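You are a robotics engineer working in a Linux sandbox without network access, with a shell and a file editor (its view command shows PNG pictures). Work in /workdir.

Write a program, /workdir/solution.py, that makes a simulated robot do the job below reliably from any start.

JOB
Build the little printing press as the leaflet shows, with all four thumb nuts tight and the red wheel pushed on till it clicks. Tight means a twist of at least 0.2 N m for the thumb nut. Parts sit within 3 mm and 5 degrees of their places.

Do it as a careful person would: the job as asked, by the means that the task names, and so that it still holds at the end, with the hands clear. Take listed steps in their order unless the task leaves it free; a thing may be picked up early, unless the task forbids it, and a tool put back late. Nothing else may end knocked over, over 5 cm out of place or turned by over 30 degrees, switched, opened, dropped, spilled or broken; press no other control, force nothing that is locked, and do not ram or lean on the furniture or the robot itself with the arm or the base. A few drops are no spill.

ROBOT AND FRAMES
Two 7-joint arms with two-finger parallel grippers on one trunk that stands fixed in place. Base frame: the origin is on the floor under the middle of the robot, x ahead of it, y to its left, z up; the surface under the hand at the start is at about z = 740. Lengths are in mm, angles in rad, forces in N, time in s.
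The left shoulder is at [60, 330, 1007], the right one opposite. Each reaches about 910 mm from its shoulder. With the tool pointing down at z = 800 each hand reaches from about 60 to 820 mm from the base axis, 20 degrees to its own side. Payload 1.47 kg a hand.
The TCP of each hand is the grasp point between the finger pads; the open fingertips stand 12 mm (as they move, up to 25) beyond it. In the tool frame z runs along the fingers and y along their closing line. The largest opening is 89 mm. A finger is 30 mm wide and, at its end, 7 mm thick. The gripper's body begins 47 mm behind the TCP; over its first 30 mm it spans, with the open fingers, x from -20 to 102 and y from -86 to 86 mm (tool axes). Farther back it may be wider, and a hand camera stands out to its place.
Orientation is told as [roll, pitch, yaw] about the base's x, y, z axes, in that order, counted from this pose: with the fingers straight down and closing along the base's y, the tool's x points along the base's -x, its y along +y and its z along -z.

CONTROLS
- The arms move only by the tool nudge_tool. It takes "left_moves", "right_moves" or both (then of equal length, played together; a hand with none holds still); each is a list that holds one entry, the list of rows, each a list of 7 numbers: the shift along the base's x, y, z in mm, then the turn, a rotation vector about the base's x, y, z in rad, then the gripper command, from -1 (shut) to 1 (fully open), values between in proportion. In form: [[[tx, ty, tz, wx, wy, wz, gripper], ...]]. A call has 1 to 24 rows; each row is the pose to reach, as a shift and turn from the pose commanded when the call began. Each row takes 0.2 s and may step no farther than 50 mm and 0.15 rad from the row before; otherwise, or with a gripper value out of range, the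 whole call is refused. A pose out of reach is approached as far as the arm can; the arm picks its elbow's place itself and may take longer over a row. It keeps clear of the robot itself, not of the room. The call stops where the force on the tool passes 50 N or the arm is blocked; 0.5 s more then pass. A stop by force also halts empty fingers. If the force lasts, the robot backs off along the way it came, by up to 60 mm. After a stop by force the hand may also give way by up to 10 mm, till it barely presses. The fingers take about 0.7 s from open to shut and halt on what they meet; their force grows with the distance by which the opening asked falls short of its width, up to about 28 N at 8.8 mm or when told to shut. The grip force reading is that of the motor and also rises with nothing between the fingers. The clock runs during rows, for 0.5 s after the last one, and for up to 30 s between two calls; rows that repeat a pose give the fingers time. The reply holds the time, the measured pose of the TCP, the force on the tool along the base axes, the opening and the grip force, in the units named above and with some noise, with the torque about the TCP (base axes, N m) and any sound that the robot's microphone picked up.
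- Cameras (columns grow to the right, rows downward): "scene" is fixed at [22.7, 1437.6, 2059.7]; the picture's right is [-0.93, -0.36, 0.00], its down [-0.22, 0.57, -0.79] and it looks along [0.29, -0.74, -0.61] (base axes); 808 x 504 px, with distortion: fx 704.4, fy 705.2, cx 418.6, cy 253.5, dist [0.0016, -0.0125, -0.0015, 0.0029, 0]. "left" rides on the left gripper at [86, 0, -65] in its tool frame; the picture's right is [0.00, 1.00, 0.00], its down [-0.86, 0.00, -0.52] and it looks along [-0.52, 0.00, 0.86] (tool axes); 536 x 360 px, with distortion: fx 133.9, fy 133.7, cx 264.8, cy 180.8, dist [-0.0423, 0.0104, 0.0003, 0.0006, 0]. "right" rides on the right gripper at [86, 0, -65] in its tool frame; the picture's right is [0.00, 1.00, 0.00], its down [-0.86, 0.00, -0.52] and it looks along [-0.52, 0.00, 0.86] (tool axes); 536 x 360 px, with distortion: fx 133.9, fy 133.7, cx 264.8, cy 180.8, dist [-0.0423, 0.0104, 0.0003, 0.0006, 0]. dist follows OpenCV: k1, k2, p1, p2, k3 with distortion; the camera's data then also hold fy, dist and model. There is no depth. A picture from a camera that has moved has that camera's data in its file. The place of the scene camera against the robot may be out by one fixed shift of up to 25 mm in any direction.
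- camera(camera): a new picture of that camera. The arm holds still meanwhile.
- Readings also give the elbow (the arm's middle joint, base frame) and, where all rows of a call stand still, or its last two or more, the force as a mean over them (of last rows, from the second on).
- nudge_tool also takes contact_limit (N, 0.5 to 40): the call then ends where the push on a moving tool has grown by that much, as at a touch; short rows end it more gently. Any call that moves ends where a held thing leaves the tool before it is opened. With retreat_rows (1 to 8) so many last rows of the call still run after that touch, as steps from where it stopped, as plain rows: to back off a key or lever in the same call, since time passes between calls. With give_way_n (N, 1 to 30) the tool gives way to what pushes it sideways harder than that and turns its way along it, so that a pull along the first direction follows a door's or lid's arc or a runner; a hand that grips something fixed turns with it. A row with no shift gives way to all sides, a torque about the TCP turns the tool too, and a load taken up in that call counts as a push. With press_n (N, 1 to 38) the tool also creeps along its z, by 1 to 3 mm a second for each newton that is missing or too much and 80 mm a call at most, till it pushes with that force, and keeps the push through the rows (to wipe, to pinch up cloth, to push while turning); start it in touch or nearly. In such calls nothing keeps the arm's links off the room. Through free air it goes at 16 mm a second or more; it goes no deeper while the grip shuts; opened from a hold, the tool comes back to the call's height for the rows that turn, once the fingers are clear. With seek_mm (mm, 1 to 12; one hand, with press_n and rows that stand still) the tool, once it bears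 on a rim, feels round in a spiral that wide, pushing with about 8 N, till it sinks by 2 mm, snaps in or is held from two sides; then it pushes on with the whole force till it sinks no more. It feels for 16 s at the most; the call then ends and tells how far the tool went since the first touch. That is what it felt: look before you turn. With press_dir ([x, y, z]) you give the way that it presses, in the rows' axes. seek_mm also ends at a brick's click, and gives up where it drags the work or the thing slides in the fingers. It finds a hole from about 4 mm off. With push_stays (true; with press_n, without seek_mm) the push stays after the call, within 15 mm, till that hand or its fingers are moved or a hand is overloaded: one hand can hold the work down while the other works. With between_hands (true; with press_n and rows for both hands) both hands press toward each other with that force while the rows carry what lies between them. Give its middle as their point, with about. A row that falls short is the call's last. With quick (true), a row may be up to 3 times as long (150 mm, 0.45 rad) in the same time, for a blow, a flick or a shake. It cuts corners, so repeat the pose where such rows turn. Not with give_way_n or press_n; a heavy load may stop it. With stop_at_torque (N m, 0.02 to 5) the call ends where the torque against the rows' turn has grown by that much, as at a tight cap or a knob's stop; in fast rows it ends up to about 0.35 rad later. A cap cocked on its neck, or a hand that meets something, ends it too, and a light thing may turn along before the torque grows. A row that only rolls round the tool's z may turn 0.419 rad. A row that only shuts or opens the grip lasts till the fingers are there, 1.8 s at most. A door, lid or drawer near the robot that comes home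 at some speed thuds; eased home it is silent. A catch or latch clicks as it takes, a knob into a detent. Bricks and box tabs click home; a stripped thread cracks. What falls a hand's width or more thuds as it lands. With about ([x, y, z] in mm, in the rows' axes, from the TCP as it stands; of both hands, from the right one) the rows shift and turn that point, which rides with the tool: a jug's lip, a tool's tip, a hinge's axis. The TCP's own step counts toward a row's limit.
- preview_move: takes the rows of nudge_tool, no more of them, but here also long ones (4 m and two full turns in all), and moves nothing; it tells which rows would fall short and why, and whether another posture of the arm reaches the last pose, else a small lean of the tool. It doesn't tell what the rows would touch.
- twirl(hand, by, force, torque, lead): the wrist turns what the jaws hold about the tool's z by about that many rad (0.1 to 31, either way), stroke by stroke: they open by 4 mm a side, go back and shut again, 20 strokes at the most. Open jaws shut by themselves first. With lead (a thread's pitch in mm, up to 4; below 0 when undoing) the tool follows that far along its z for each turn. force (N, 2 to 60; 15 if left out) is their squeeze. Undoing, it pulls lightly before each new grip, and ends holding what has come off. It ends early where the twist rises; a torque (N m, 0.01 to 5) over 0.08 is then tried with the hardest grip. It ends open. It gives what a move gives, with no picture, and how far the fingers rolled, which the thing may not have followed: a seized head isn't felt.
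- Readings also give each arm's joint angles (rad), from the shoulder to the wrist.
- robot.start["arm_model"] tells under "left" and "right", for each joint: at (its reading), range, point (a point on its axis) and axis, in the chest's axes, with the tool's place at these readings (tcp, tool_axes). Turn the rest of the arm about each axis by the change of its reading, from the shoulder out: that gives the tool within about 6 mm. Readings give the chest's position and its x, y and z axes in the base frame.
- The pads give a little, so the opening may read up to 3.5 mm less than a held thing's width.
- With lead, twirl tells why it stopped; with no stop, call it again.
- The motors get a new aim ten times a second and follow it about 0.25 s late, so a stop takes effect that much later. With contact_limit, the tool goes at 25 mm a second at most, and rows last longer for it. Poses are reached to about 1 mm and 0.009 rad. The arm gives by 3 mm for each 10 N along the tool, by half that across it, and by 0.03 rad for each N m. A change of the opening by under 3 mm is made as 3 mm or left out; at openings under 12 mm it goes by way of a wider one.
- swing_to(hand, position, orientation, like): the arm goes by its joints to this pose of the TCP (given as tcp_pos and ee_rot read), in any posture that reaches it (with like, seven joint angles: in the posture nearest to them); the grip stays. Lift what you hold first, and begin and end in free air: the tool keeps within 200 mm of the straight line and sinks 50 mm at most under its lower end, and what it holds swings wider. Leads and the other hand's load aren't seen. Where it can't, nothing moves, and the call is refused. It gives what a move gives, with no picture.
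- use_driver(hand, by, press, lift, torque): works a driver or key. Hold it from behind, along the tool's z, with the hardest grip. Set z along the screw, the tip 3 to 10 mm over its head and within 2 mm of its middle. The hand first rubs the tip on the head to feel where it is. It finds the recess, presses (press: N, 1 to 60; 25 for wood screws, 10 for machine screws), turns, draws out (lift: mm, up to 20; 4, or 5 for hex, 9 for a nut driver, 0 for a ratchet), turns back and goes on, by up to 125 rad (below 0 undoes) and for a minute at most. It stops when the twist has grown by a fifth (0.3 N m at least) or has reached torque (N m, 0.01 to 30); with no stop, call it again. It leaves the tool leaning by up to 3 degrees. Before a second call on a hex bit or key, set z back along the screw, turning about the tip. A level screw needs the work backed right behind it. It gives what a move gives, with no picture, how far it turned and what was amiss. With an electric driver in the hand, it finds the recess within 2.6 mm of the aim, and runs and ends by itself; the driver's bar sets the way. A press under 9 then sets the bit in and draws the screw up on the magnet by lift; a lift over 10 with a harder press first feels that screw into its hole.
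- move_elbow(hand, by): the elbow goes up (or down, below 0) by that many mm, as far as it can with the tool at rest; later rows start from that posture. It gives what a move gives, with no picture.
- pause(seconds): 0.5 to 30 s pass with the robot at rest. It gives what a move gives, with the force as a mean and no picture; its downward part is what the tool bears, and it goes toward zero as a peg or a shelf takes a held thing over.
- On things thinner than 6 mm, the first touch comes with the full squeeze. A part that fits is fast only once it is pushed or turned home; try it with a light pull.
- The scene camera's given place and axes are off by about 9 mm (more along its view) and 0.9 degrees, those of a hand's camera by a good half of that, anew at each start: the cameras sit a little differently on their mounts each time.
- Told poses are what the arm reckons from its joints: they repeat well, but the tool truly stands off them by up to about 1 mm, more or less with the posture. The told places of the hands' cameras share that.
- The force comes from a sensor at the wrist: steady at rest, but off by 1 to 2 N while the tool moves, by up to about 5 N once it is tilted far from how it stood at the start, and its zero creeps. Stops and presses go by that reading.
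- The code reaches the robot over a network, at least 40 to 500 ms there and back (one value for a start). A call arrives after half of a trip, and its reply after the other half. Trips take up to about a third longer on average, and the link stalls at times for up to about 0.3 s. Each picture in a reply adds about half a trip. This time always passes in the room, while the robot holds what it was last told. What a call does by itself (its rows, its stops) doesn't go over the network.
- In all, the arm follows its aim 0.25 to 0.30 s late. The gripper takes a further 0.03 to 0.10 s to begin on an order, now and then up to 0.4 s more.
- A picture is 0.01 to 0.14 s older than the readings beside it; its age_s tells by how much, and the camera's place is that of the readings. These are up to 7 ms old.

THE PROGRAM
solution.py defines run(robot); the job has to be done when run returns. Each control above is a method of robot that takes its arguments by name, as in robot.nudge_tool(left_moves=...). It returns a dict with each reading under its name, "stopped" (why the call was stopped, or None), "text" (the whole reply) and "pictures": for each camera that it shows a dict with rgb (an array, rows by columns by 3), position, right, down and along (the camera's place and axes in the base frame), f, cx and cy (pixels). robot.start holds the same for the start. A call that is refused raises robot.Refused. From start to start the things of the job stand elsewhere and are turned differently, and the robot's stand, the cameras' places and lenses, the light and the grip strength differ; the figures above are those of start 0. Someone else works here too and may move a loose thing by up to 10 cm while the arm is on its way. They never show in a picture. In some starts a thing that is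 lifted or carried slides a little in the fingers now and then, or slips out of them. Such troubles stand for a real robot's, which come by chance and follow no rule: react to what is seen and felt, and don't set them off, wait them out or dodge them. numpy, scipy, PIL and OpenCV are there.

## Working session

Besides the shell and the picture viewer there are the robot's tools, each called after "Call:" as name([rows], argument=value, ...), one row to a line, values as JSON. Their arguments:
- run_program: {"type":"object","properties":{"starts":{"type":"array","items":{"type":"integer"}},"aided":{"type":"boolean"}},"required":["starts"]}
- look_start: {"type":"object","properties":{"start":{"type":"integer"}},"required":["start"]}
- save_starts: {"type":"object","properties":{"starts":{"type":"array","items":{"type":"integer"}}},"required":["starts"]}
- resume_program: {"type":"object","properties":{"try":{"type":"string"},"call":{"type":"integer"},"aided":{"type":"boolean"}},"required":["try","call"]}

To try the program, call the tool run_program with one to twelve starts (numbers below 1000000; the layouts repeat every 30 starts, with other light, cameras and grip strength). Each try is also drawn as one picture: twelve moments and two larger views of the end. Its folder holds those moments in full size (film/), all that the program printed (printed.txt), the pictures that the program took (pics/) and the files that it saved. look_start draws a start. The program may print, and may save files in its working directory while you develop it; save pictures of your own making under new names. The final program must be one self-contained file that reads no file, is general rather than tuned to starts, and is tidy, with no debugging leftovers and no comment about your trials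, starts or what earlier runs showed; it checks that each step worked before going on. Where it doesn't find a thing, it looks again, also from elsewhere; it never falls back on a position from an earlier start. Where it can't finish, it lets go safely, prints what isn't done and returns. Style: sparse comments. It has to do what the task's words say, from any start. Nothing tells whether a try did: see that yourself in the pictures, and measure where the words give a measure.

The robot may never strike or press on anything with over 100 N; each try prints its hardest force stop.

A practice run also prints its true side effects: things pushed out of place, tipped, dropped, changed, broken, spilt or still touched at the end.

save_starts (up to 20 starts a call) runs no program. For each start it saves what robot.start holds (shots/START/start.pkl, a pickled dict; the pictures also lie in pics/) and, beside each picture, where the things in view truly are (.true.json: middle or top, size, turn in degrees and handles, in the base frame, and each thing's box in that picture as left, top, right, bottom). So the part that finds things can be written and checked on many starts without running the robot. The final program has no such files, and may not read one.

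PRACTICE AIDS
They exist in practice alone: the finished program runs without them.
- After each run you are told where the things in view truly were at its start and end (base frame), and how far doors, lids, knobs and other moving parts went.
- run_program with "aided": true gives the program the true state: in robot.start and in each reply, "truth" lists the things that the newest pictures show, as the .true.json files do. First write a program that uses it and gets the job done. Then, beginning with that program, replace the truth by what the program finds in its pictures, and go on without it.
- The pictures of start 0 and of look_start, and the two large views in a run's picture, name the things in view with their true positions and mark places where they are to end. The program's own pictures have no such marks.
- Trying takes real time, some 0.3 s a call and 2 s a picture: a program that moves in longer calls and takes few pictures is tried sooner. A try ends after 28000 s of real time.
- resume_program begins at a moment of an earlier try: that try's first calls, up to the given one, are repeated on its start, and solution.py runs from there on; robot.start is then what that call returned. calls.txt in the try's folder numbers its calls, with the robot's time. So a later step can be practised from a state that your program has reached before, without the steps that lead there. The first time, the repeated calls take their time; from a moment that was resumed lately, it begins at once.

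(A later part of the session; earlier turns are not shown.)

```bash
cd /workdir/dev; grep -n "DROP\|TRUE" ../runs/045_start1126/log.txt | cut -c1-200; awk '$1>=290 && $1<=470' ../runs/045_start1126/log.txt | cut -c1-200 | head -120; ls ../runs/045_start1126
```

```text
73: 137    338 DROP guide roller@[612. 163. 913.]
77: 144    348 TRUE [([678.0, 190.0, 789.0], 90), ([612.0, 475.0, 757.0], 90)]
162: 284    669 DROP white bearing@[608.  89. 910.]
166: 292    686 TRUE [([710.0, 100.0, 853.0], 0), ([615.0, 50.0, 841.0], 180)]
 292    686   near [608.  89.] ['thumb nut@[507. 106. 748.] lie0 truth-est [ 0.5 -0.5 -0.6]', 'white bearing@[615.  51. 841.] lie0 truth-est [-0.1 -0.8  0.1]'] missing []
 292    686 TRUE [([710.0, 100.0, 853.0], 0), ([615.0, 50.0, 841.0], 180)]
 292    686 slide top roller@[645. 101. 848.] 10
 292    686   take <left top roller@[645. 101. 848.] w40 gap64 d64 [   0.    0. -180.]->[   0.    0. -180.]> 0
 296    698     creep [-0.2  0.6 -0. ] [ 0.  -0.5  0. ] 
 297    700     held gap 40.0 truth-est [ 0.8  0.1 -0.1]
 303    712   slid [  0.6  -0.6 108. ] truth-est [-0.5  1.1 -0.1]
 303    712 mount white bearing 1
 303    712   shift
 303    712   make_room white bearing@[615.  51. 841.]
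 303    712   drag white bearing@[615.  51. 841.]
 303    712     drag plan <left white bearing@[615.  51. 841.] w28.0 gap52 d0 [  0.  -0. -60.]->[  0.  -0. -60.]> [20.  0.  0.]
 306    727     creep [ 0.3 -0.1  0. ] [ 0.4 -0.1  0. ] 
 308    730     creep [ 0.2 -0.4 -0.1] [-0.2 -0.2  0. ] 
 310    734     forget white bearing@[635.  50. 841.]
 310    734     search_near [635.  50.]
 319    751       near [635.  50.] ['white bearing@[632.  56. 841.] lie0 truth-est [ 0.3 -0.6  0. ]'] missing []
 319    751   take <right white bearing@[632.  56. 841.] w18.7 gap29 d22 [ 30.  18. 121.]->[35.  0. 90.]>
 323    766     examine 0.16 [ 0.  -0.2 -0.4  0.   0.   0.1] truth-est [ 0.3 -0.4  0.4]
 324    772     creep [ 0.2 -0.3  0.7] [0.1 0.  0. ] 
 326    775     held gap 18.8 truth-est [ 0.3  0.6 28.4]
 326    775   set_in <right white bearing@[632.  55. 841.] w18.7 gap29 d22 [ 30.  18. 121.]->[35.  0. 90.]> 1
 330    781     load 0.64 [-1.  -0.1 -0.2 -0.  -0.4 -0. ] truth-est [-0.4 -0.8 -0.3]
 330    781     frame [ 0.4 -0.5 -0.2]
 333    786     creep [ 0.4 -0.   6.2] [ 0.1 -0.1  0.5] STOP
 335    792     creep [ 0.2  0.2 -0. ] [-0.2 -0.1  0.2] 
 338    796 frame [ 0.2 -0.5 -0.3]
 338    796 gauge [-0.3 -0.2 13.4] 0.71 1.9 truth-est [-0.  -0.4 12.9]
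 338    796 push_home white bearing@[590. 100. 853.]
 338    796   push right [   0.    5. -180.]
 341    804   creep [-0.   0.4  9.6] [ 0.  -0.1  0.4] STOP
 359    830   !! Trouble the white bearing does not go home
 360    830 frame [ 0.4 -0.5 -0.2]
 360    830 gauge [-0.1 -0.2 12.8] 0.68 1.8 truth-est [-0.  -0.4 12.9]
 360    830 push_home white bearing@[590. 100. 853.]
 360    830   push right [0. 5. 0.]
 363    839   creep [0.3 0.4 9.8] [ 0.3 -0.2  0.6] STOP
 381    865   !! Trouble the white bearing does not go home
 385    872 frame [ 0.4 -0.  -0.2]
 385    872 gauge [ 0.7  0.  12.4] 0.57 1.8 truth-est [-0.  -0.4 12.9]
 385    872 push_home white bearing@[590. 100. 853.]
 385    872   push left [   0.    5. -180.]
 388    882   creep [-0.1 -0.6  9.8] [-0.1 -0.1  0.8] STOP
 403    903   !! Trouble the white bearing does not go home
 404    903 frame [-0.  -0.1  0.2]
 404    903 gauge [-0.  -0.1 12.8] 0.73 1.0 truth-est [-0.  -0.4 12.9]
 404    903 push_home white bearing@[590. 100. 853.]
 404    903   push left [-2.  5. 20.]
 407    912   creep [ 0.2 -0.1 11.4] [-0.6  0.7  0.9] STOP
 421    931   !! Trouble the white bearing does not go home
 422    931 frame [-0.2 -0.3  0. ]
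 422    931 gauge [ 0.6  0.5 13. ] 0.61 1.2 truth-est [-0.  -0.4 12.9]
 422    931 push_home white bearing@[590. 100. 853.]
 422    931   push left [   0.  -20. -180.]
 425    940   creep [-0.  -0.4 10.1] [0.2 0.2 1. ] STOP
 440    961   !! Trouble the white bearing does not go home
 445    969 frame [ 0.2 -0.3 -0.2]
 445    969 gauge [ 0.5  0.  12.7] 0.58 1.6 truth-est [-0.  -0.4 12.9]
 445    969 push_home white bearing@[590. 100. 853.]
 445    969   push left [  0. -40.   0.]
 448    976   creep [ 0.1 -0.3 10.2] [-0.2 -0.1  0.2] STOP
 463    997   !! Trouble the white bearing does not go home
 464    997 frame [ 0.3 -0.  -0.3]
 464    997 gauge [ 0.2  0.1 13.3] 0.37 0.7 truth-est [-0.  -0.4 12.9]
 464    997 push_home white bearing@[590. 100. 853.]
 464    997   push left [   0.   25. -180.]
 467   1009   creep [ 0.6 -0.5 10.1] [0.1 0.  0.9] STOP
calls.txt
film
film.png
log.txt
pics
printed.txt
shot_0004_left_survey.pkl
shot_0006_left_survey.pkl
shot_0008_left_survey.pkl
shot_0010_left_survey.pkl
shot_0012_left_survey.pkl
shot_0015_right_survey.pkl
shot_0017_right_survey.pkl
shot_0019_right_survey.pkl
shot_0021_right_survey.pkl
shot_0023_right_survey.pkl
shot_0025_right_survey.pkl
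shot_0034_left_take.pkl
shot_0040_left_rake.pkl
shot_0046_left_rake.pkl
shot_0049_left_set_down.pkl
shot_0057_left_take.pkl
shot_0066_left_set_down.pkl
shot_0074_left_take.pkl
shot_0080_left_set_in.pkl
shot_0087_left_.pkl
shot_0090_left_.pkl
shot_0094_right_take.pkl
shot_0100_right_set_in.pkl
shot_0107_right_.pkl
shot_0111_left_.pkl
shot_0115_left_take.pkl
shot_0121_left_set_in.pkl
shot_0128_left_.pkl
shot_0131_left_take.pkl
shot_0140_left_search_near.pkl
shot_0142_left_search_near.pkl
shot_0144_left_search_near.pkl
shot_0148_left_take.pkl
shot_0154_left_set_in.pkl
shot_0160_left_.pkl
shot_0163_left_take.pkl
shot_0170_left_set_down.pkl
shot_0177_left_take.pkl
shot_0184_left_set_in.pkl
shot_0190_left_.pkl
shot_0196_right_take.pkl
shot_0203_right_set_in.pkl
shot_0213_right_.pkl
shot_0217_left_centre_bed.pkl
shot_0221_left_take.pkl
shot_0227_left_set_in.pkl
shot_0233_left_.pkl
shot_0247_left_take.pkl
shot_0255_left_set_in.pkl
shot_0263_left_.pkl
shot_0279_right_take.pkl
shot_0288_left_search_near.pkl
shot_0290_left_search_near.pkl
shot_0292_left_search_near.pkl
shot_0315_left_search_near.pkl
shot_0317_left_search_near.pkl
shot_0319_left_search_near.pkl
shot_0323_right_take.pkl
shot_0330_right_set_in.pkl
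shot_0338_right_.pkl
shot_0360_right_.pkl
shot_0382_right_.pkl
shot_0385_left_.pkl
shot_0404_left_.pkl
shot_0422_left_.pkl
shot_0441_left_.pkl
shot_0445_left_.pkl
shot_0464_left_.pkl
shot_0482_left_.pkl
shot_0508_right_.pkl
shot_0514_left_.pkl
shot_0536_right_.pkl
shot_0558_right_.pkl
shot_0561_left_.pkl
shot_0579_left_.pkl
shot_0598_left_.pkl
shot_0602_left_.pkl
shot_0626_right_.pkl
shot_0647_right_.pkl
shot_0652_left_.pkl
shot_0672_left_.pkl
shot_0690_left_.pkl
shot_0694_left_.pkl
shot_0713_left_.pkl
shot_0736_right_.pkl
shot_0758_right_.pkl
solution.py
state_0025.pkl
state_0070.pkl
state_0090.pkl
state_0111.pkl
state_0144.pkl
state_0160.pkl
state_0190.pkl
state_0217.pkl
state_0233.pkl
state_0292.pkl
state_0779.pkl
```

```bash
cd /workdir/dev; cat src/c_parts.py src/f_find.py
```

```text
# ---------------------------------------------------------------- the gripper and the kit

def fingertip(gap):
    return np.sqrt(55 ** 2 - (gap / 2 - 9) ** 2) - 29.9


@functools.lru_cache(None)
def gripper(gap):
    g, t = gap / 2, fingertip(gap)
    pieces = [prism([(-20, -47), (30, -47), (38, -90), (38, -170), (-38, -170), (-38, -104)], 1, -50, 50, "hand"),
              box((-55, -30), (-18, 18), (-113, -79), "hand"),
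              rod(48, 2, -280, -165, "hand", sides=8)]
    swing = np.arcsin((g - 9) / 55)
    joint, elbow = (vec(35 + r * np.sin(swing + a), r * np.cos(swing + a) - 89) for r, a in ((55, 0), (50, 0.42)))
    links = [(g + 5, t - 44), joint + (1, 7), elbow + (3, 7), elbow + (7.5, 1), elbow + (7, -5), (45, -100), (14, -76)]
    links = cv2.convexHull(np.float32(links))[:, 0]
    finger = np.array([(g, t), (g + 7, t), (g + 17, t - 30), (g + 18, t - 44), (g, t - 44)])
    for s in (-1, 1):
        pieces += [prism(finger * (s, 1), 0, -15.3, 15.3, "hand"), prism(links * (s, 1), 0, -15, 15, "hand"),
                   box((-7, 7), (s * g, s * (g + 13.5)), (t - 30, t - 6.6), "hand")]
    camera = [box((76, 110), (-16, 16), (-98, -55), "hand"),
              prism([(30, -110), (80, -78), (92, -95), (30, -130)], 1, -14, 14, "hand")]
    return Solid(pieces + camera, 4.0), Solid(pieces[:1] + pieces[3:], 50.0)


def frame_pieces():
    half = [[(10.4, 50), (54, 50), (54, 128), (13.4, 128), (10.4, 123)],
            [(53, 50), (75.6, 50), (75.6, 84), (72.6, 88), (53, 88)],
            [(74, 50), (86, 50), (86, 69), (74, 69)],
            [(84.4, 50), (104, 50), (104, 88), (87.4, 88), (84.4, 84)]]
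    pieces = [box((-72, 72), (-125, 125), (0, 39), "wood")]
    for x in (-60, 60):
        pieces.append(box((x - 6, x + 6), (-104, 104), (38, 51), "green"))
        for s in (-1, 1):
            pieces += [prism(np.array(o) * (s, 1), 0, x - 6, x + 6, "green") for o in half]
            pieces.append(rod(3, 2, 127, 151, "steel", (x, s * 42), 12))
    return pieces


def bearing_pieces(floor, leg, stuff):
    """An H in plan; `leg` is the outline of one side of its U, without the flanges' outer edge."""
    half, top = leg[0][0], leg[-1][1]
    pieces = [box((-9.4, 9.4), (-half, half), floor, stuff)]
    for s in (-1, 1):
        pieces.append(prism(np.array(leg + [(10, top), (10, 0)]) * (s, 1), 0, -6.4, 6.4, stuff))
        for x in ((-9.4, -6.4), (6.4, 9.4)):
            pieces.append(prism(np.array(leg + [(15, top), (15, 0)]) * (s, 1), 0, *x, stuff))
    return pieces


def roller_pieces(radius, length, stuff, thick, end=-70.5):
    return [rod(thick, 0, end, 70.5, "steel", sides=12), rod(radius, 0, -length, length, stuff, sides=32)]


def wheel_pieces():
    a = np.arange(31) * np.pi / 15
    u = np.c_[np.cos(a), np.sin(a)]
    pieces = [rod(11.5, 0, -9, 11.5, "red"), rod(9.3, 0, -11, -8, "cap", sides=16)]
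    return pieces + [prism([p * 43, p * 52, q * 52, q * 43], 0, -5.6, 5.6, "red") for p, q in zip(u, u[1:])]


FRAME = Solid(frame_pieces())
WALLS = Solid(frame_pieces()[1:], 50.0)
LEAFLET = Solid([prism([(-6, 0), (190, 0), (190, 340), (86, 340)], 1, -235, 235, "paper")], 12.0)
STORES = Solid([box((255, 445), (-720, -460), (0, 120), "tins"), box((185, 345), (440, 620), (0, 20), "paper")], 12.0)
RACK = Solid([box((-41, 41), (-45, 45), (0, 11), "wood")], 5.0)
BED_REST = Solid([box((-66, 66), (-50, 50), (0, 16), "wood")], 5.0)
WHEEL_REST = Solid([box((-23, 23), (-46, 46), (0, 30), "wood")], 5.0)


ALL_ROUND = range(-180, 180, 5)
ROUGH = 2.0


class Kind:
    """How a sort of part looks, lies, may be pinched and goes into the frame.

    It comes to its seat against `way`, from `rise` off; it may be let go up to `drop` before it gets there,
    and is then still `short` of home. `play` holds the one or two axes along which it may have to be felt in.
    The closing fingers may swing it into one of its `slants`."""

    def __init__(self, name, pieces, stuff, seats, rise, play, pinches, spin=None, flips=True, way=EZ, drop=2, short=0,
                 rest=None, shelf=0, tips=(), knob=None, slants=()):
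        self.name, self.solid, self.stuff, self.seats, self.rise = name, Solid(pieces), stuff, seats, rise
        self.spin, self.flips, self.way, self.drop, self.short, self.knob = spin, flips, way, drop, short, knob
        self.rest, self.shelf, self.lies = rest, shelf, np.array([rot(np.radians(tip)) for tip in [(0, 0, 0), *tips]])
        self.width = min((self.solid.high - self.solid.low)[:2])
        spins = [np.eye(3)] if spin is None else [rot(spin * a) for a in np.radians(range(0, 360, 6))]
        self.turns = np.array([pose(R=rot(EZ * a) @ R) for a in (0, np.pi)[:1 + flips] for R in spins])
        self.slanted = np.array([turn @ slant for slant in (np.eye(4), *slants) for turn in self.turns])
        if len(play) == 1:
            self.rub = np.interp(np.arange(20), (0, 5, 15, 19), (0, 1, -1, 0))[:, None] * play[0]
        else:
            share = np.sqrt(np.arange(44) / 43)[:, None]
            self.rub = share * (np.cos(19 * share) * play[0] + np.sin(19 * share) * play[1])
        self.holds, self.widths, self.penalties = map(np.array, zip(*itertools.chain(*pinches)))

    @functools.lru_cache(None)
    def fits(self, g):
        """Whether the part clears the hand in this grasp, but for the pads."""
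        G, hand = self.holds[g], gripper(round(self.widths[g] + 4))[0]
        return min(hand.distance(apply(inv(G), self.solid.probes), 1), self.solid.distance(apply(G, hand.probes), 1)) > 0.1

    def lying(self, R, shelf=0):
        return pose(vec(0, 0, TABLE + shelf - (self.solid.corners @ R[2]).min()) - R @ self.solid.middle * (1, 1, 0), R)

    def like(self, T, other):
        """Of the poses that look the same as T, the nearest to the other."""
        return max(T @ self.turns, key=lambda M: np.sum(M[:3, :3] * other[:3, :3]))

    def toppled(self, T):
        """T turned the shortest way into one in which the part can lie."""
        ups = (self.lies @ self.turns[:, None, :3, :3])[..., 2, :].reshape(-1, 3)
        up = T[:3, :3] @ ups[(ups @ T[2, :3]).argmax()]
        return nudged(T, np.r_[0, 0, 0, unit(np.cross(up, EZ)) * np.arccos(min(up[2], 1))], self.solid.middle)


def pinch(centre, close, width, sinks, angles=range(-60, 61, 5), aside=0, corners=(), penalty=0):
    """Grasps that close on a part along `close`, lean about that line and sink past `centre`.

    Leaning fingers may also stand aside by one of `corners`, so that their low corner is at the part."""
    for angle, (rank, sink), corner in itertools.product(np.radians(angles), enumerate(sinks), (0, *corners)):
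        z = rot(close * angle) @ (EX if close[2] else -EZ)
        x = np.cross(close, z)
        if not corner or 0.1 < abs(x[2]) < 0.85:
            tcp = centre + (aside - corner * np.sign(x[2] * z[2])) * x + (sink - fingertip(width)) * z
            for sign in (1, -1):
                yield pose(tcp, np.c_[sign * x, sign * close, z]), width, penalty + 0.05 * rank + 0.03 * corner


def level(degrees):
    return rot(EZ * np.radians(degrees)) @ EX


def bearing_pinches(z):
    return [pinch((0, 0, z), EX, 18.7, (4, 2, 0, -2, -4), ALL_ROUND),
            pinch((0, 0, z), EY, 30, (6, 4, 1), ALL_ROUND, corners=[9], penalty=0.5)] \
        + [pinch((0, 0, z), level(a), 34.5, (4, 1), corners=[5], penalty=ROUGH) for a in (44, 58, 72, 108, 122, 136)]


def roller(name, radius, pieces, stuff, seats, rise, flips=True, more=()):
    pinches = [pinch((0, 0, 0), EY, 2 * radius, (0.3 * radius + 0.8, 0.25 * radius), corners=[8]), *more]
    return Kind(name, pieces, stuff, seats, rise, [EX], pinches, EX, flips, rest=RACK, shelf=8)


TIPPED = [(0, 90, 0), (90, 0, 0), (180, 0, 0)]
BRONZE = Kind("bronze bearing", bearing_pieces((0, 7.7), [(5.1, 0), (5.1, 16.3), (8.2, 20)], "bronze"), "bronze",
              [(60, 0, 51), (-60, 0, 51)], 83, [EX], bearing_pinches(10), drop=66, tips=TIPPED)
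DRIVE = roller("drive roller", 18, roller_pieces(18, 49.5, "steel", 5, -99) + [rod(9, 0, -79, -73, "steel", sides=12)],
               "steel", [(0, 0, 64)], 86, flips=False)
GUIDE = roller("guide roller", 9, roller_pieces(9, 52.3, "orange", 4), "orange", [(0, 80, 73), (0, -80, 73)], 28,
               more=[pinch((44, 0, 0), EY, 18, (7, 4), range(30, 61, 5), corners=[10], penalty=2 * ROUGH)])
BED = Kind("bed", [box((-53, 53), (-110, 110), (0, 6), "brown")]
           + [box((-40, 40), (y - 5.7, y + 5.7), (6, 22), "steel") for y in (-104, 104)], "brown",
           [(0, 0, 82)], 78, [EX], [pinch((0, 104, 14), EY, 12, (5.5, 3.5, 1.5, -1))], rest=BED_REST, shelf=16,
           slants=[nudged(np.eye(4), vec(0, 0, 0, -a, 0, 0), vec(0, 104, 14)) for a in (0.13, 0.26)])
TOP = roller("top roller", 20, roller_pieces(20, 49.5, "rubber", 4.6), "rubber", [(0, 0, 108)], 45)
WHITE = Kind("white bearing", bearing_pieces((13.2, 26), [(5.6, 0), (5.6, 26)], "white"), "white",
             [(60, 0, 100), (-60, 0, 100)], 34, [EX], bearing_pinches(18), drop=22, tips=TIPPED, knob=(0, 0, 26))
BRIDGE = Kind("bridge", [box((-10, 10), (-54, 54), (0, 8), "black"), rod(6.6, 2, 7, 25.7, "steel", sides=16)]
              + [rod(4.1, 2, 7, 8.02, "hole", (0, y), 12) for y in (-42, 42)], "black",
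              [(60, 0, 128), (-60, 0, 128)], 29, [EX, EY],
              [pinch((0, 0, 4), EX, 20, (1, 0, -1), ALL_ROUND, corners=[10]), pinch((0, 0, 17), EY, 13.4, (6, 3), penalty=0.7),
               pinch((0, 0, 20), EY, 13.4, (3, 1.5, 0), corners=[-3, -5], penalty=ROUGH),
               pinch((0, 26, 4), EZ, 8, (8, 5), ALL_ROUND, penalty=2 * ROUGH)]
              + [pinch((0, 0, 17), level(a), 13.4, (5, 2), corners=[8], penalty=ROUGH) for a in range(0, 180, 15)],
              drop=8, tips=[(0, 90, 0), (0, 101, 0), (159, 0, 0)])
NUT = Kind("thumb nut", [rod(12.3, 2, 5, 15, "yellow"), rod(7.5, 2, 0, 6, "yellow"), rod(3.1, 2, -0.02, 15.02, "hole", sides=12)],
           "yellow", [(x, y, 136) for x in (60, -60) for y in (42, -42)], 15, [EX, EY],
           [pinch((0, 0, 10), EY, 24.8, (7, 5, 3, 1), ALL_ROUND, corners=[8, 13]),
            pinch((0, 0, 10), EY, 24.8, (0, -1.5), ALL_ROUND, corners=[4], penalty=ROUGH)],
           EZ, False, short=6, tips=[(0, 44, 0), (0, 90, 0), (180, 0, 0)])
WHEEL = Kind("wheel", wheel_pieces(), "red", [(-90, 0, 64)], 24, [EY, EZ],
             [pinch((-4, 0, -0.7), EY, 22.6, (0,), range(-80, -24, 5), 15),
              pinch((-4, 0, -0.7), EY, 22.6, (0,), range(-20, -9, 5), 15, penalty=0.6),
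              pinch((4, 0, -0.7), EY, 22.6, (0,), range(25, 81, 5), -15, penalty=ROUGH),
              pinch((0, 0, 47.5), EX, 11.2, (7, 4), range(-20, 21, 5), penalty=0.5)], EX, False, -EX, drop=8, short=3,
             rest=WHEEL_REST, shelf=6, tips=[(0, a, 0) for a in (90, -90, 66, -66)], knob=(-5.6, 0, 0))
KINDS = (BRONZE, DRIVE, GUIDE, BED, TOP, WHITE, BRIDGE, NUT, WHEEL)
BOLD_FIRST = (WHEEL, BED, TOP, GUIDE, DRIVE, BRIDGE, WHITE, NUT, BRONZE)


class Thing:
    def __init__(self, kind, T):
        self.kind, self.solid, self.T = kind, kind.solid, T
        self.seat = self.hold = self.width = self.origin = None

    @property
    def middle(self):
        return apply(self.T, self.solid.middle)

    @property
    def floor(self):
        return max(apply(self.T, self.solid.corners)[:, 2].min(), TABLE)


# ---------------------------------------------------------------- finding things

def likeness(S, T, views, others):
    """The mean odds of the right colours over what should show of S at T, and how many pixels that is."""
    aims = S.low + (S.high - S.low) * (np.arange(500)[:, None] * vec(0.8192, 0.6710, 0.5497) % 1)
    total = count = 1e-6
    for view in views:
        eye = apply(inv(T), view.T[:3, 3])
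        rays = unit(aims - eye)
        reach, piece, _ = S.cast(eye, rays)
        P, stuff = apply(T, eye + rays[piece >= 0] * reach[piece >= 0, None]), S.stuff[piece[piece >= 0]]
        area = np.abs(unit(S.middle - eye)) @ ((S.high - S.low).prod() / (S.high - S.low))
        weight = view.density(P) * ~view.hidden(P, others) * area / len(aims)
        for name in view.odds.keys() & set(stuff):
            i = stuff == name
            total += view.sample(view.odds[name], view.pixels(P[None, i]))[0] @ weight[i]
            count += weight[i].sum()
    return total / count, count


def match(S, poses, views, masks, reach, step):
    """That one of the poses, shifted along the table by up to `reach`, whose silhouettes cover the best colours."""
    centre = apply(poses[0], S.middle)
    n, m = int(1.5 * S.radius / step) + 1, int(reach / step)
    line = np.arange(-n - m, n + m + 1) * step
    grid = centre + np.stack(np.meshgrid(line, line, [0], indexing="ij"), -1)[:, :, 0]
    stuffs = sorted(views[0].odds.keys() & set(S.stuff))
    ends = np.cumsum([2 * rings.shape[1] for rings, _ in S.pieces])[:-1]
    scores = np.zeros((len(poses), 2 * m + 1, 2 * m + 1))
    for view, mask in zip(views, masks):
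        eye, uv = view.T[:3, 3], view.pixels(grid)
        maps = [view.sample(view.odds[stuff] * mask, uv, cv2.BORDER_CONSTANT) for stuff in stuffs]
        weight = (eye[2] - centre[2]) / np.linalg.norm(eye - centre) ** 2
        for score, T in zip(scores, poses):
            P = apply(T, S.corners)
            P = eye + (P - eye) * (eye[2] - centre[2]) / np.maximum(eye[2] - P[:, 2:], 10)
            canvas = np.zeros((2 * n + 1,) * 2, np.uint8)
            for points, stuff in zip(np.split((P - centre)[:, 1::-1] / step + n, ends), S.stuff):
                paint(canvas, points, stuffs.index(stuff) + 1 if stuff in stuffs else 0)
            for k, image in enumerate(maps):
                score += weight * cv2.matchTemplate(image, np.float32(canvas == k + 1), cv2.TM_CCORR)
    k, i, j = np.unravel_index(scores.argmax(), scores.shape)
    return shifted(poses[k], vec(i - m, j - m, 0) * step)


def best_views(S, T, views, others, most=6):
    P = apply(T, S.probes[::len(S.probes) // 25])
    worth = [np.sum(view.density(P) * ~view.hidden(P, others)) for view in views]
    return [views[k] for k in np.argsort(worth)[::-1][:most] if worth[k] > 0.1 * max(worth)]


def turned(S, T, angles):
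    return [nudged(T, vec(0, 0, 0, 0, 0, a), S.middle) for a in angles]


def locate(S, poses, views, masks, reach):
    """A coarse match, then a finer one about it."""
    step = max(S.radius / 18, 1.5)
    T = match(S, poses, views, masks, reach, step)
    return match(S, turned(S, T, np.radians([0, -8, -4, 4, 8])), views, masks, 2 * step, step / 2)


def peaks(stuff, grid, size, views, masks):
    """Places on this grid where the pictures agree on a colour, the likeliest first."""
    total, seen = 0.0, 0.0
    for view, mask in zip(views, masks):
        uv, weight = view.pixels(grid), np.sqrt(view.density(grid))
        total += weight * view.sample(view.odds[stuff] * mask, uv)
        seen += weight * view.sample(mask, uv)
    score = cv2.GaussianBlur(total / (seen + 0.25 * np.sqrt(len(views))), (0, 0), size / 12)
    while score.max() > 0.15:
        place = grid.reshape(-1, 3)[score.argmax()]
        score[np.linalg.norm(grid - place, axis=2) < 1.3 * size] = 0
        yield place


def bareness(S, T, views, others):
    """What share of the table round about S looks bare."""
    a = np.arange(24) * np.pi / 12
    u, P = np.c_[np.cos(a), np.sin(a), 0 * a], apply(T, S.corners)
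    ring = np.vstack([P[(P @ u.T).argmax(0)] + u * d for d in (7, 16)]) * (1, 1, 0) + TABLE * EZ
    bare = count = 1e-6
    for view in views:
        weight = view.density(ring) * ~view.hidden(ring, [(S, T), *others]) * (ring[:, 0] > BRINK)
        bare += weight @ (view.sample(view.odds["table"], view.pixels(ring[None]))[0] > 0)
        count += weight.sum()
    return bare / count


def find_frame(views):
    masks = [view.uncovered([]) for view in views]
    for x, y, _ in itertools.islice(peaks("green", table_grid(3.0, TABLE + 70), 120, views, masks), 4):
        F = locate(FRAME, turned(FRAME, flat(x, y, TABLE), np.radians(range(-80, 90, 10))), views, masks, 90)
        colour, pixels = likeness(FRAME, F, views, [])
        if colour > 1.3 and pixels > 1000:
            return F
    return None


def find_leaflet(F, views):
    """Where the leaflet stands from the frame: at the longest edge from which on paper shows."""
    grid, paper, seen = apply(F, table_grid(3.0, 0, (110, 300), (-480, 420))), 0.0, 1e-9
    for view in views:
        uv = view.pixels(grid)
        weight = view.density(grid) * view.sample(view.uncovered([(FRAME, F)]), uv)
        paper, seen = paper + weight * view.sample(view.odds["white"], uv), seen + weight
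    edge = cv2.matchTemplate(np.float32(paper / seen), np.float32(np.outer(np.repeat([-1, 1], 6), np.ones(143))), cv2.TM_CCORR)
    foot, middle = np.unravel_index(edge.argmax(), edge.shape)
    return flat(110 + 3 * (foot + 5), 3 * (middle + 71) - 480, 0)


def rested(kind, T):
    """T put level on the part's rest, the table, the frame's base or the bed, where it is nearly so."""
    for R, shelf in itertools.product(kind.lies, (kind.shelf, 0, 39, 88)):
        lean = np.cross(T[:3, :3] @ R[2], EZ)
        even = nudged(T, np.r_[0, 0, 0, lean], kind.solid.middle)
        even[2, 3] = kind.lying(R, shelf)[2, 3]
        if T[2, :3] @ R[2] > np.cos(max(0.06, 2 / kind.solid.radius)) and abs(even[2, 3] - T[2, 3]) < 4:
            return even
    return T


def right_way_round(T, views, others):
    """The wheel's pose T, turned about if its steel cap shows on the other face of the red hub."""
    a, vote = np.arange(12) * np.pi / 6, 0.0
    for view, side in itertools.product(views, (-1, 1)):
        P = apply(T, np.c_[np.full(12, 11 * side), 6.5 * np.cos(a), 6.5 * np.sin(a)])
        facing = np.maximum(side * unit(view.T[:3, 3] - P) @ T[:3, 0] - 0.2, 0)
        red, green, _ = view.sample(view.rgb, view.pixels(P[None]))[0].T + 0.02
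        vote += side * (view.density(P) * facing * ~view.hidden(P, others)) @ (np.log(red / green) - 0.7)
    return T if vote > -0.1 else T @ flat(0, 0, 0, np.pi)


class Find:
    """A part fitted to the pictures. Its mark is well above nil if it is really there; its score ranks it among rivals."""

    def __init__(self, kind, T, views, others, doubt=1.0):
        S, self.views = kind.solid, best_views(kind.solid, T, views, others)
        sway = doubt * (0.01 + kind.shelf / 160)
        sigma = [4, 4, doubt * (1 + kind.shelf / 3), sway, sway, 0.1]
        T, _, _ = settle(S, T, self.views, sigma, (7, 4, 3, 2)[kind is not BED:], others)
        self.T, self.support, _ = settle(S, rested(kind, T), self.views, [2, 2, 0.3, 0.003, 0.003, 0.03], (2, 1.5), others)
        if kind is WHEEL:
            self.T = right_way_round(self.T, self.views, others)
        self.colour, self.pixels = likeness(S, self.T, self.views, others)
        if kind in (NUT, BRONZE) and self.T[2, 3] > TABLE + 35:
            # Metal that lies in the press mirrors it, so its outline has to do, or a nut's colour.
            bright, self.colour = kind is NUT and self.colour > 0.3, max(self.colour, 5 * self.support - 1)
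            self.support += 0.35 * bright
        self.score = self.support + 0.2 * self.colour
        self.mark = min(self.support - 0.2, self.score - 0.55, self.pixels / 40 - 1)


def identify(kind, place, views, masks, others, tipped, floor):
    """The best fit of a part near this place, however it is turned; with `tipped`, however it lies."""
    S, finds = kind.solid, []
    for k, R in enumerate(kind.lies if tipped else kind.lies[:1]):
        T = shifted(kind.lying(R, floor or kind.shelf * (k == 0)), place * (1, 1, 0))
        near = best_views(S, T, views, others)
        span = 1 if kind is NUT and abs(R[2, 2]) > 0.9 else 180
        for flip in (0, 180)[:1 + (span > 1 and (k > 0 or not kind.flips))] if near else ():
            yaws = np.radians(np.arange(0, span, 12) + flip - 84)
            rough = locate(S, turned(S, T, yaws), near, [masks[view] for view in near], max(0.8 * S.radius, 14))
            finds.append(Find(kind, rough, views, others))
            finds[-1].score -= 0.02 * (k > 0 or flip > 0)
    finds.sort(key=lambda find: -find.score)
    for find in finds[:2] if tipped and len(views) > 1 else ():
        leaning = Find(kind, find.T, views, others, 25 if kind.rest is None else 2)
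        leaning.score -= 0.06
        if clearance([(S, leaning.T)], others, 4, 0) < 4 or bareness(S, leaning.T, leaning.views, others) < 0.7:
            finds.append(leaning)
    return max(finds, key=lambda find: find.score, default=None)


def discover(kind, wanted, views, others, grid, tipped):
    """The likeliest parts of this kind over this grid, which lies on the table or on a floor above it."""
    S, found, others, floor = kind.solid, [], list(others), np.round(grid[0, 0, 2] - TABLE)
    masks = {view: view.uncovered([(B, TB) for B, TB in others if not floor or kind.stuff in B.stuff]) for view in views}
    height = kind.lying(np.eye(3), kind.shelf)[2, 3] + S.middle[2] - TABLE
    grid = grid + EZ * (min(height, 30) if tipped else height)

    def vacant(p, margin):
        return all(B.distance(apply(inv(TB), p[None]), 20) > margin and np.linalg.norm(apply(TB, B.middle) - p) > 12
                   for B, TB in others)

    places = (p for p in peaks(kind.stuff, grid, max(kind.width, 20), views, masks.values()) if vacant(p, 4))
    for place in itertools.islice(places, wanted + 4):
        find = identify(kind, place, views, masks, others, tipped, floor)
        if find:
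            find.mark -= max(0, 0.6 - bareness(S, find.T, find.views, others))
            if find.mark > 0.08 and vacant(apply(find.T, S.middle), 0):
                found.append(find)
                others.append((S, find.T))
                masks.update({view: mask * view.uncovered([(S, find.T)]) for view, mask in masks.items()})
        if sum(find.mark > 0.28 for find in found) >= wanted:
            break
    return sorted(found, key=lambda find: -find.mark)[:wanted]
```

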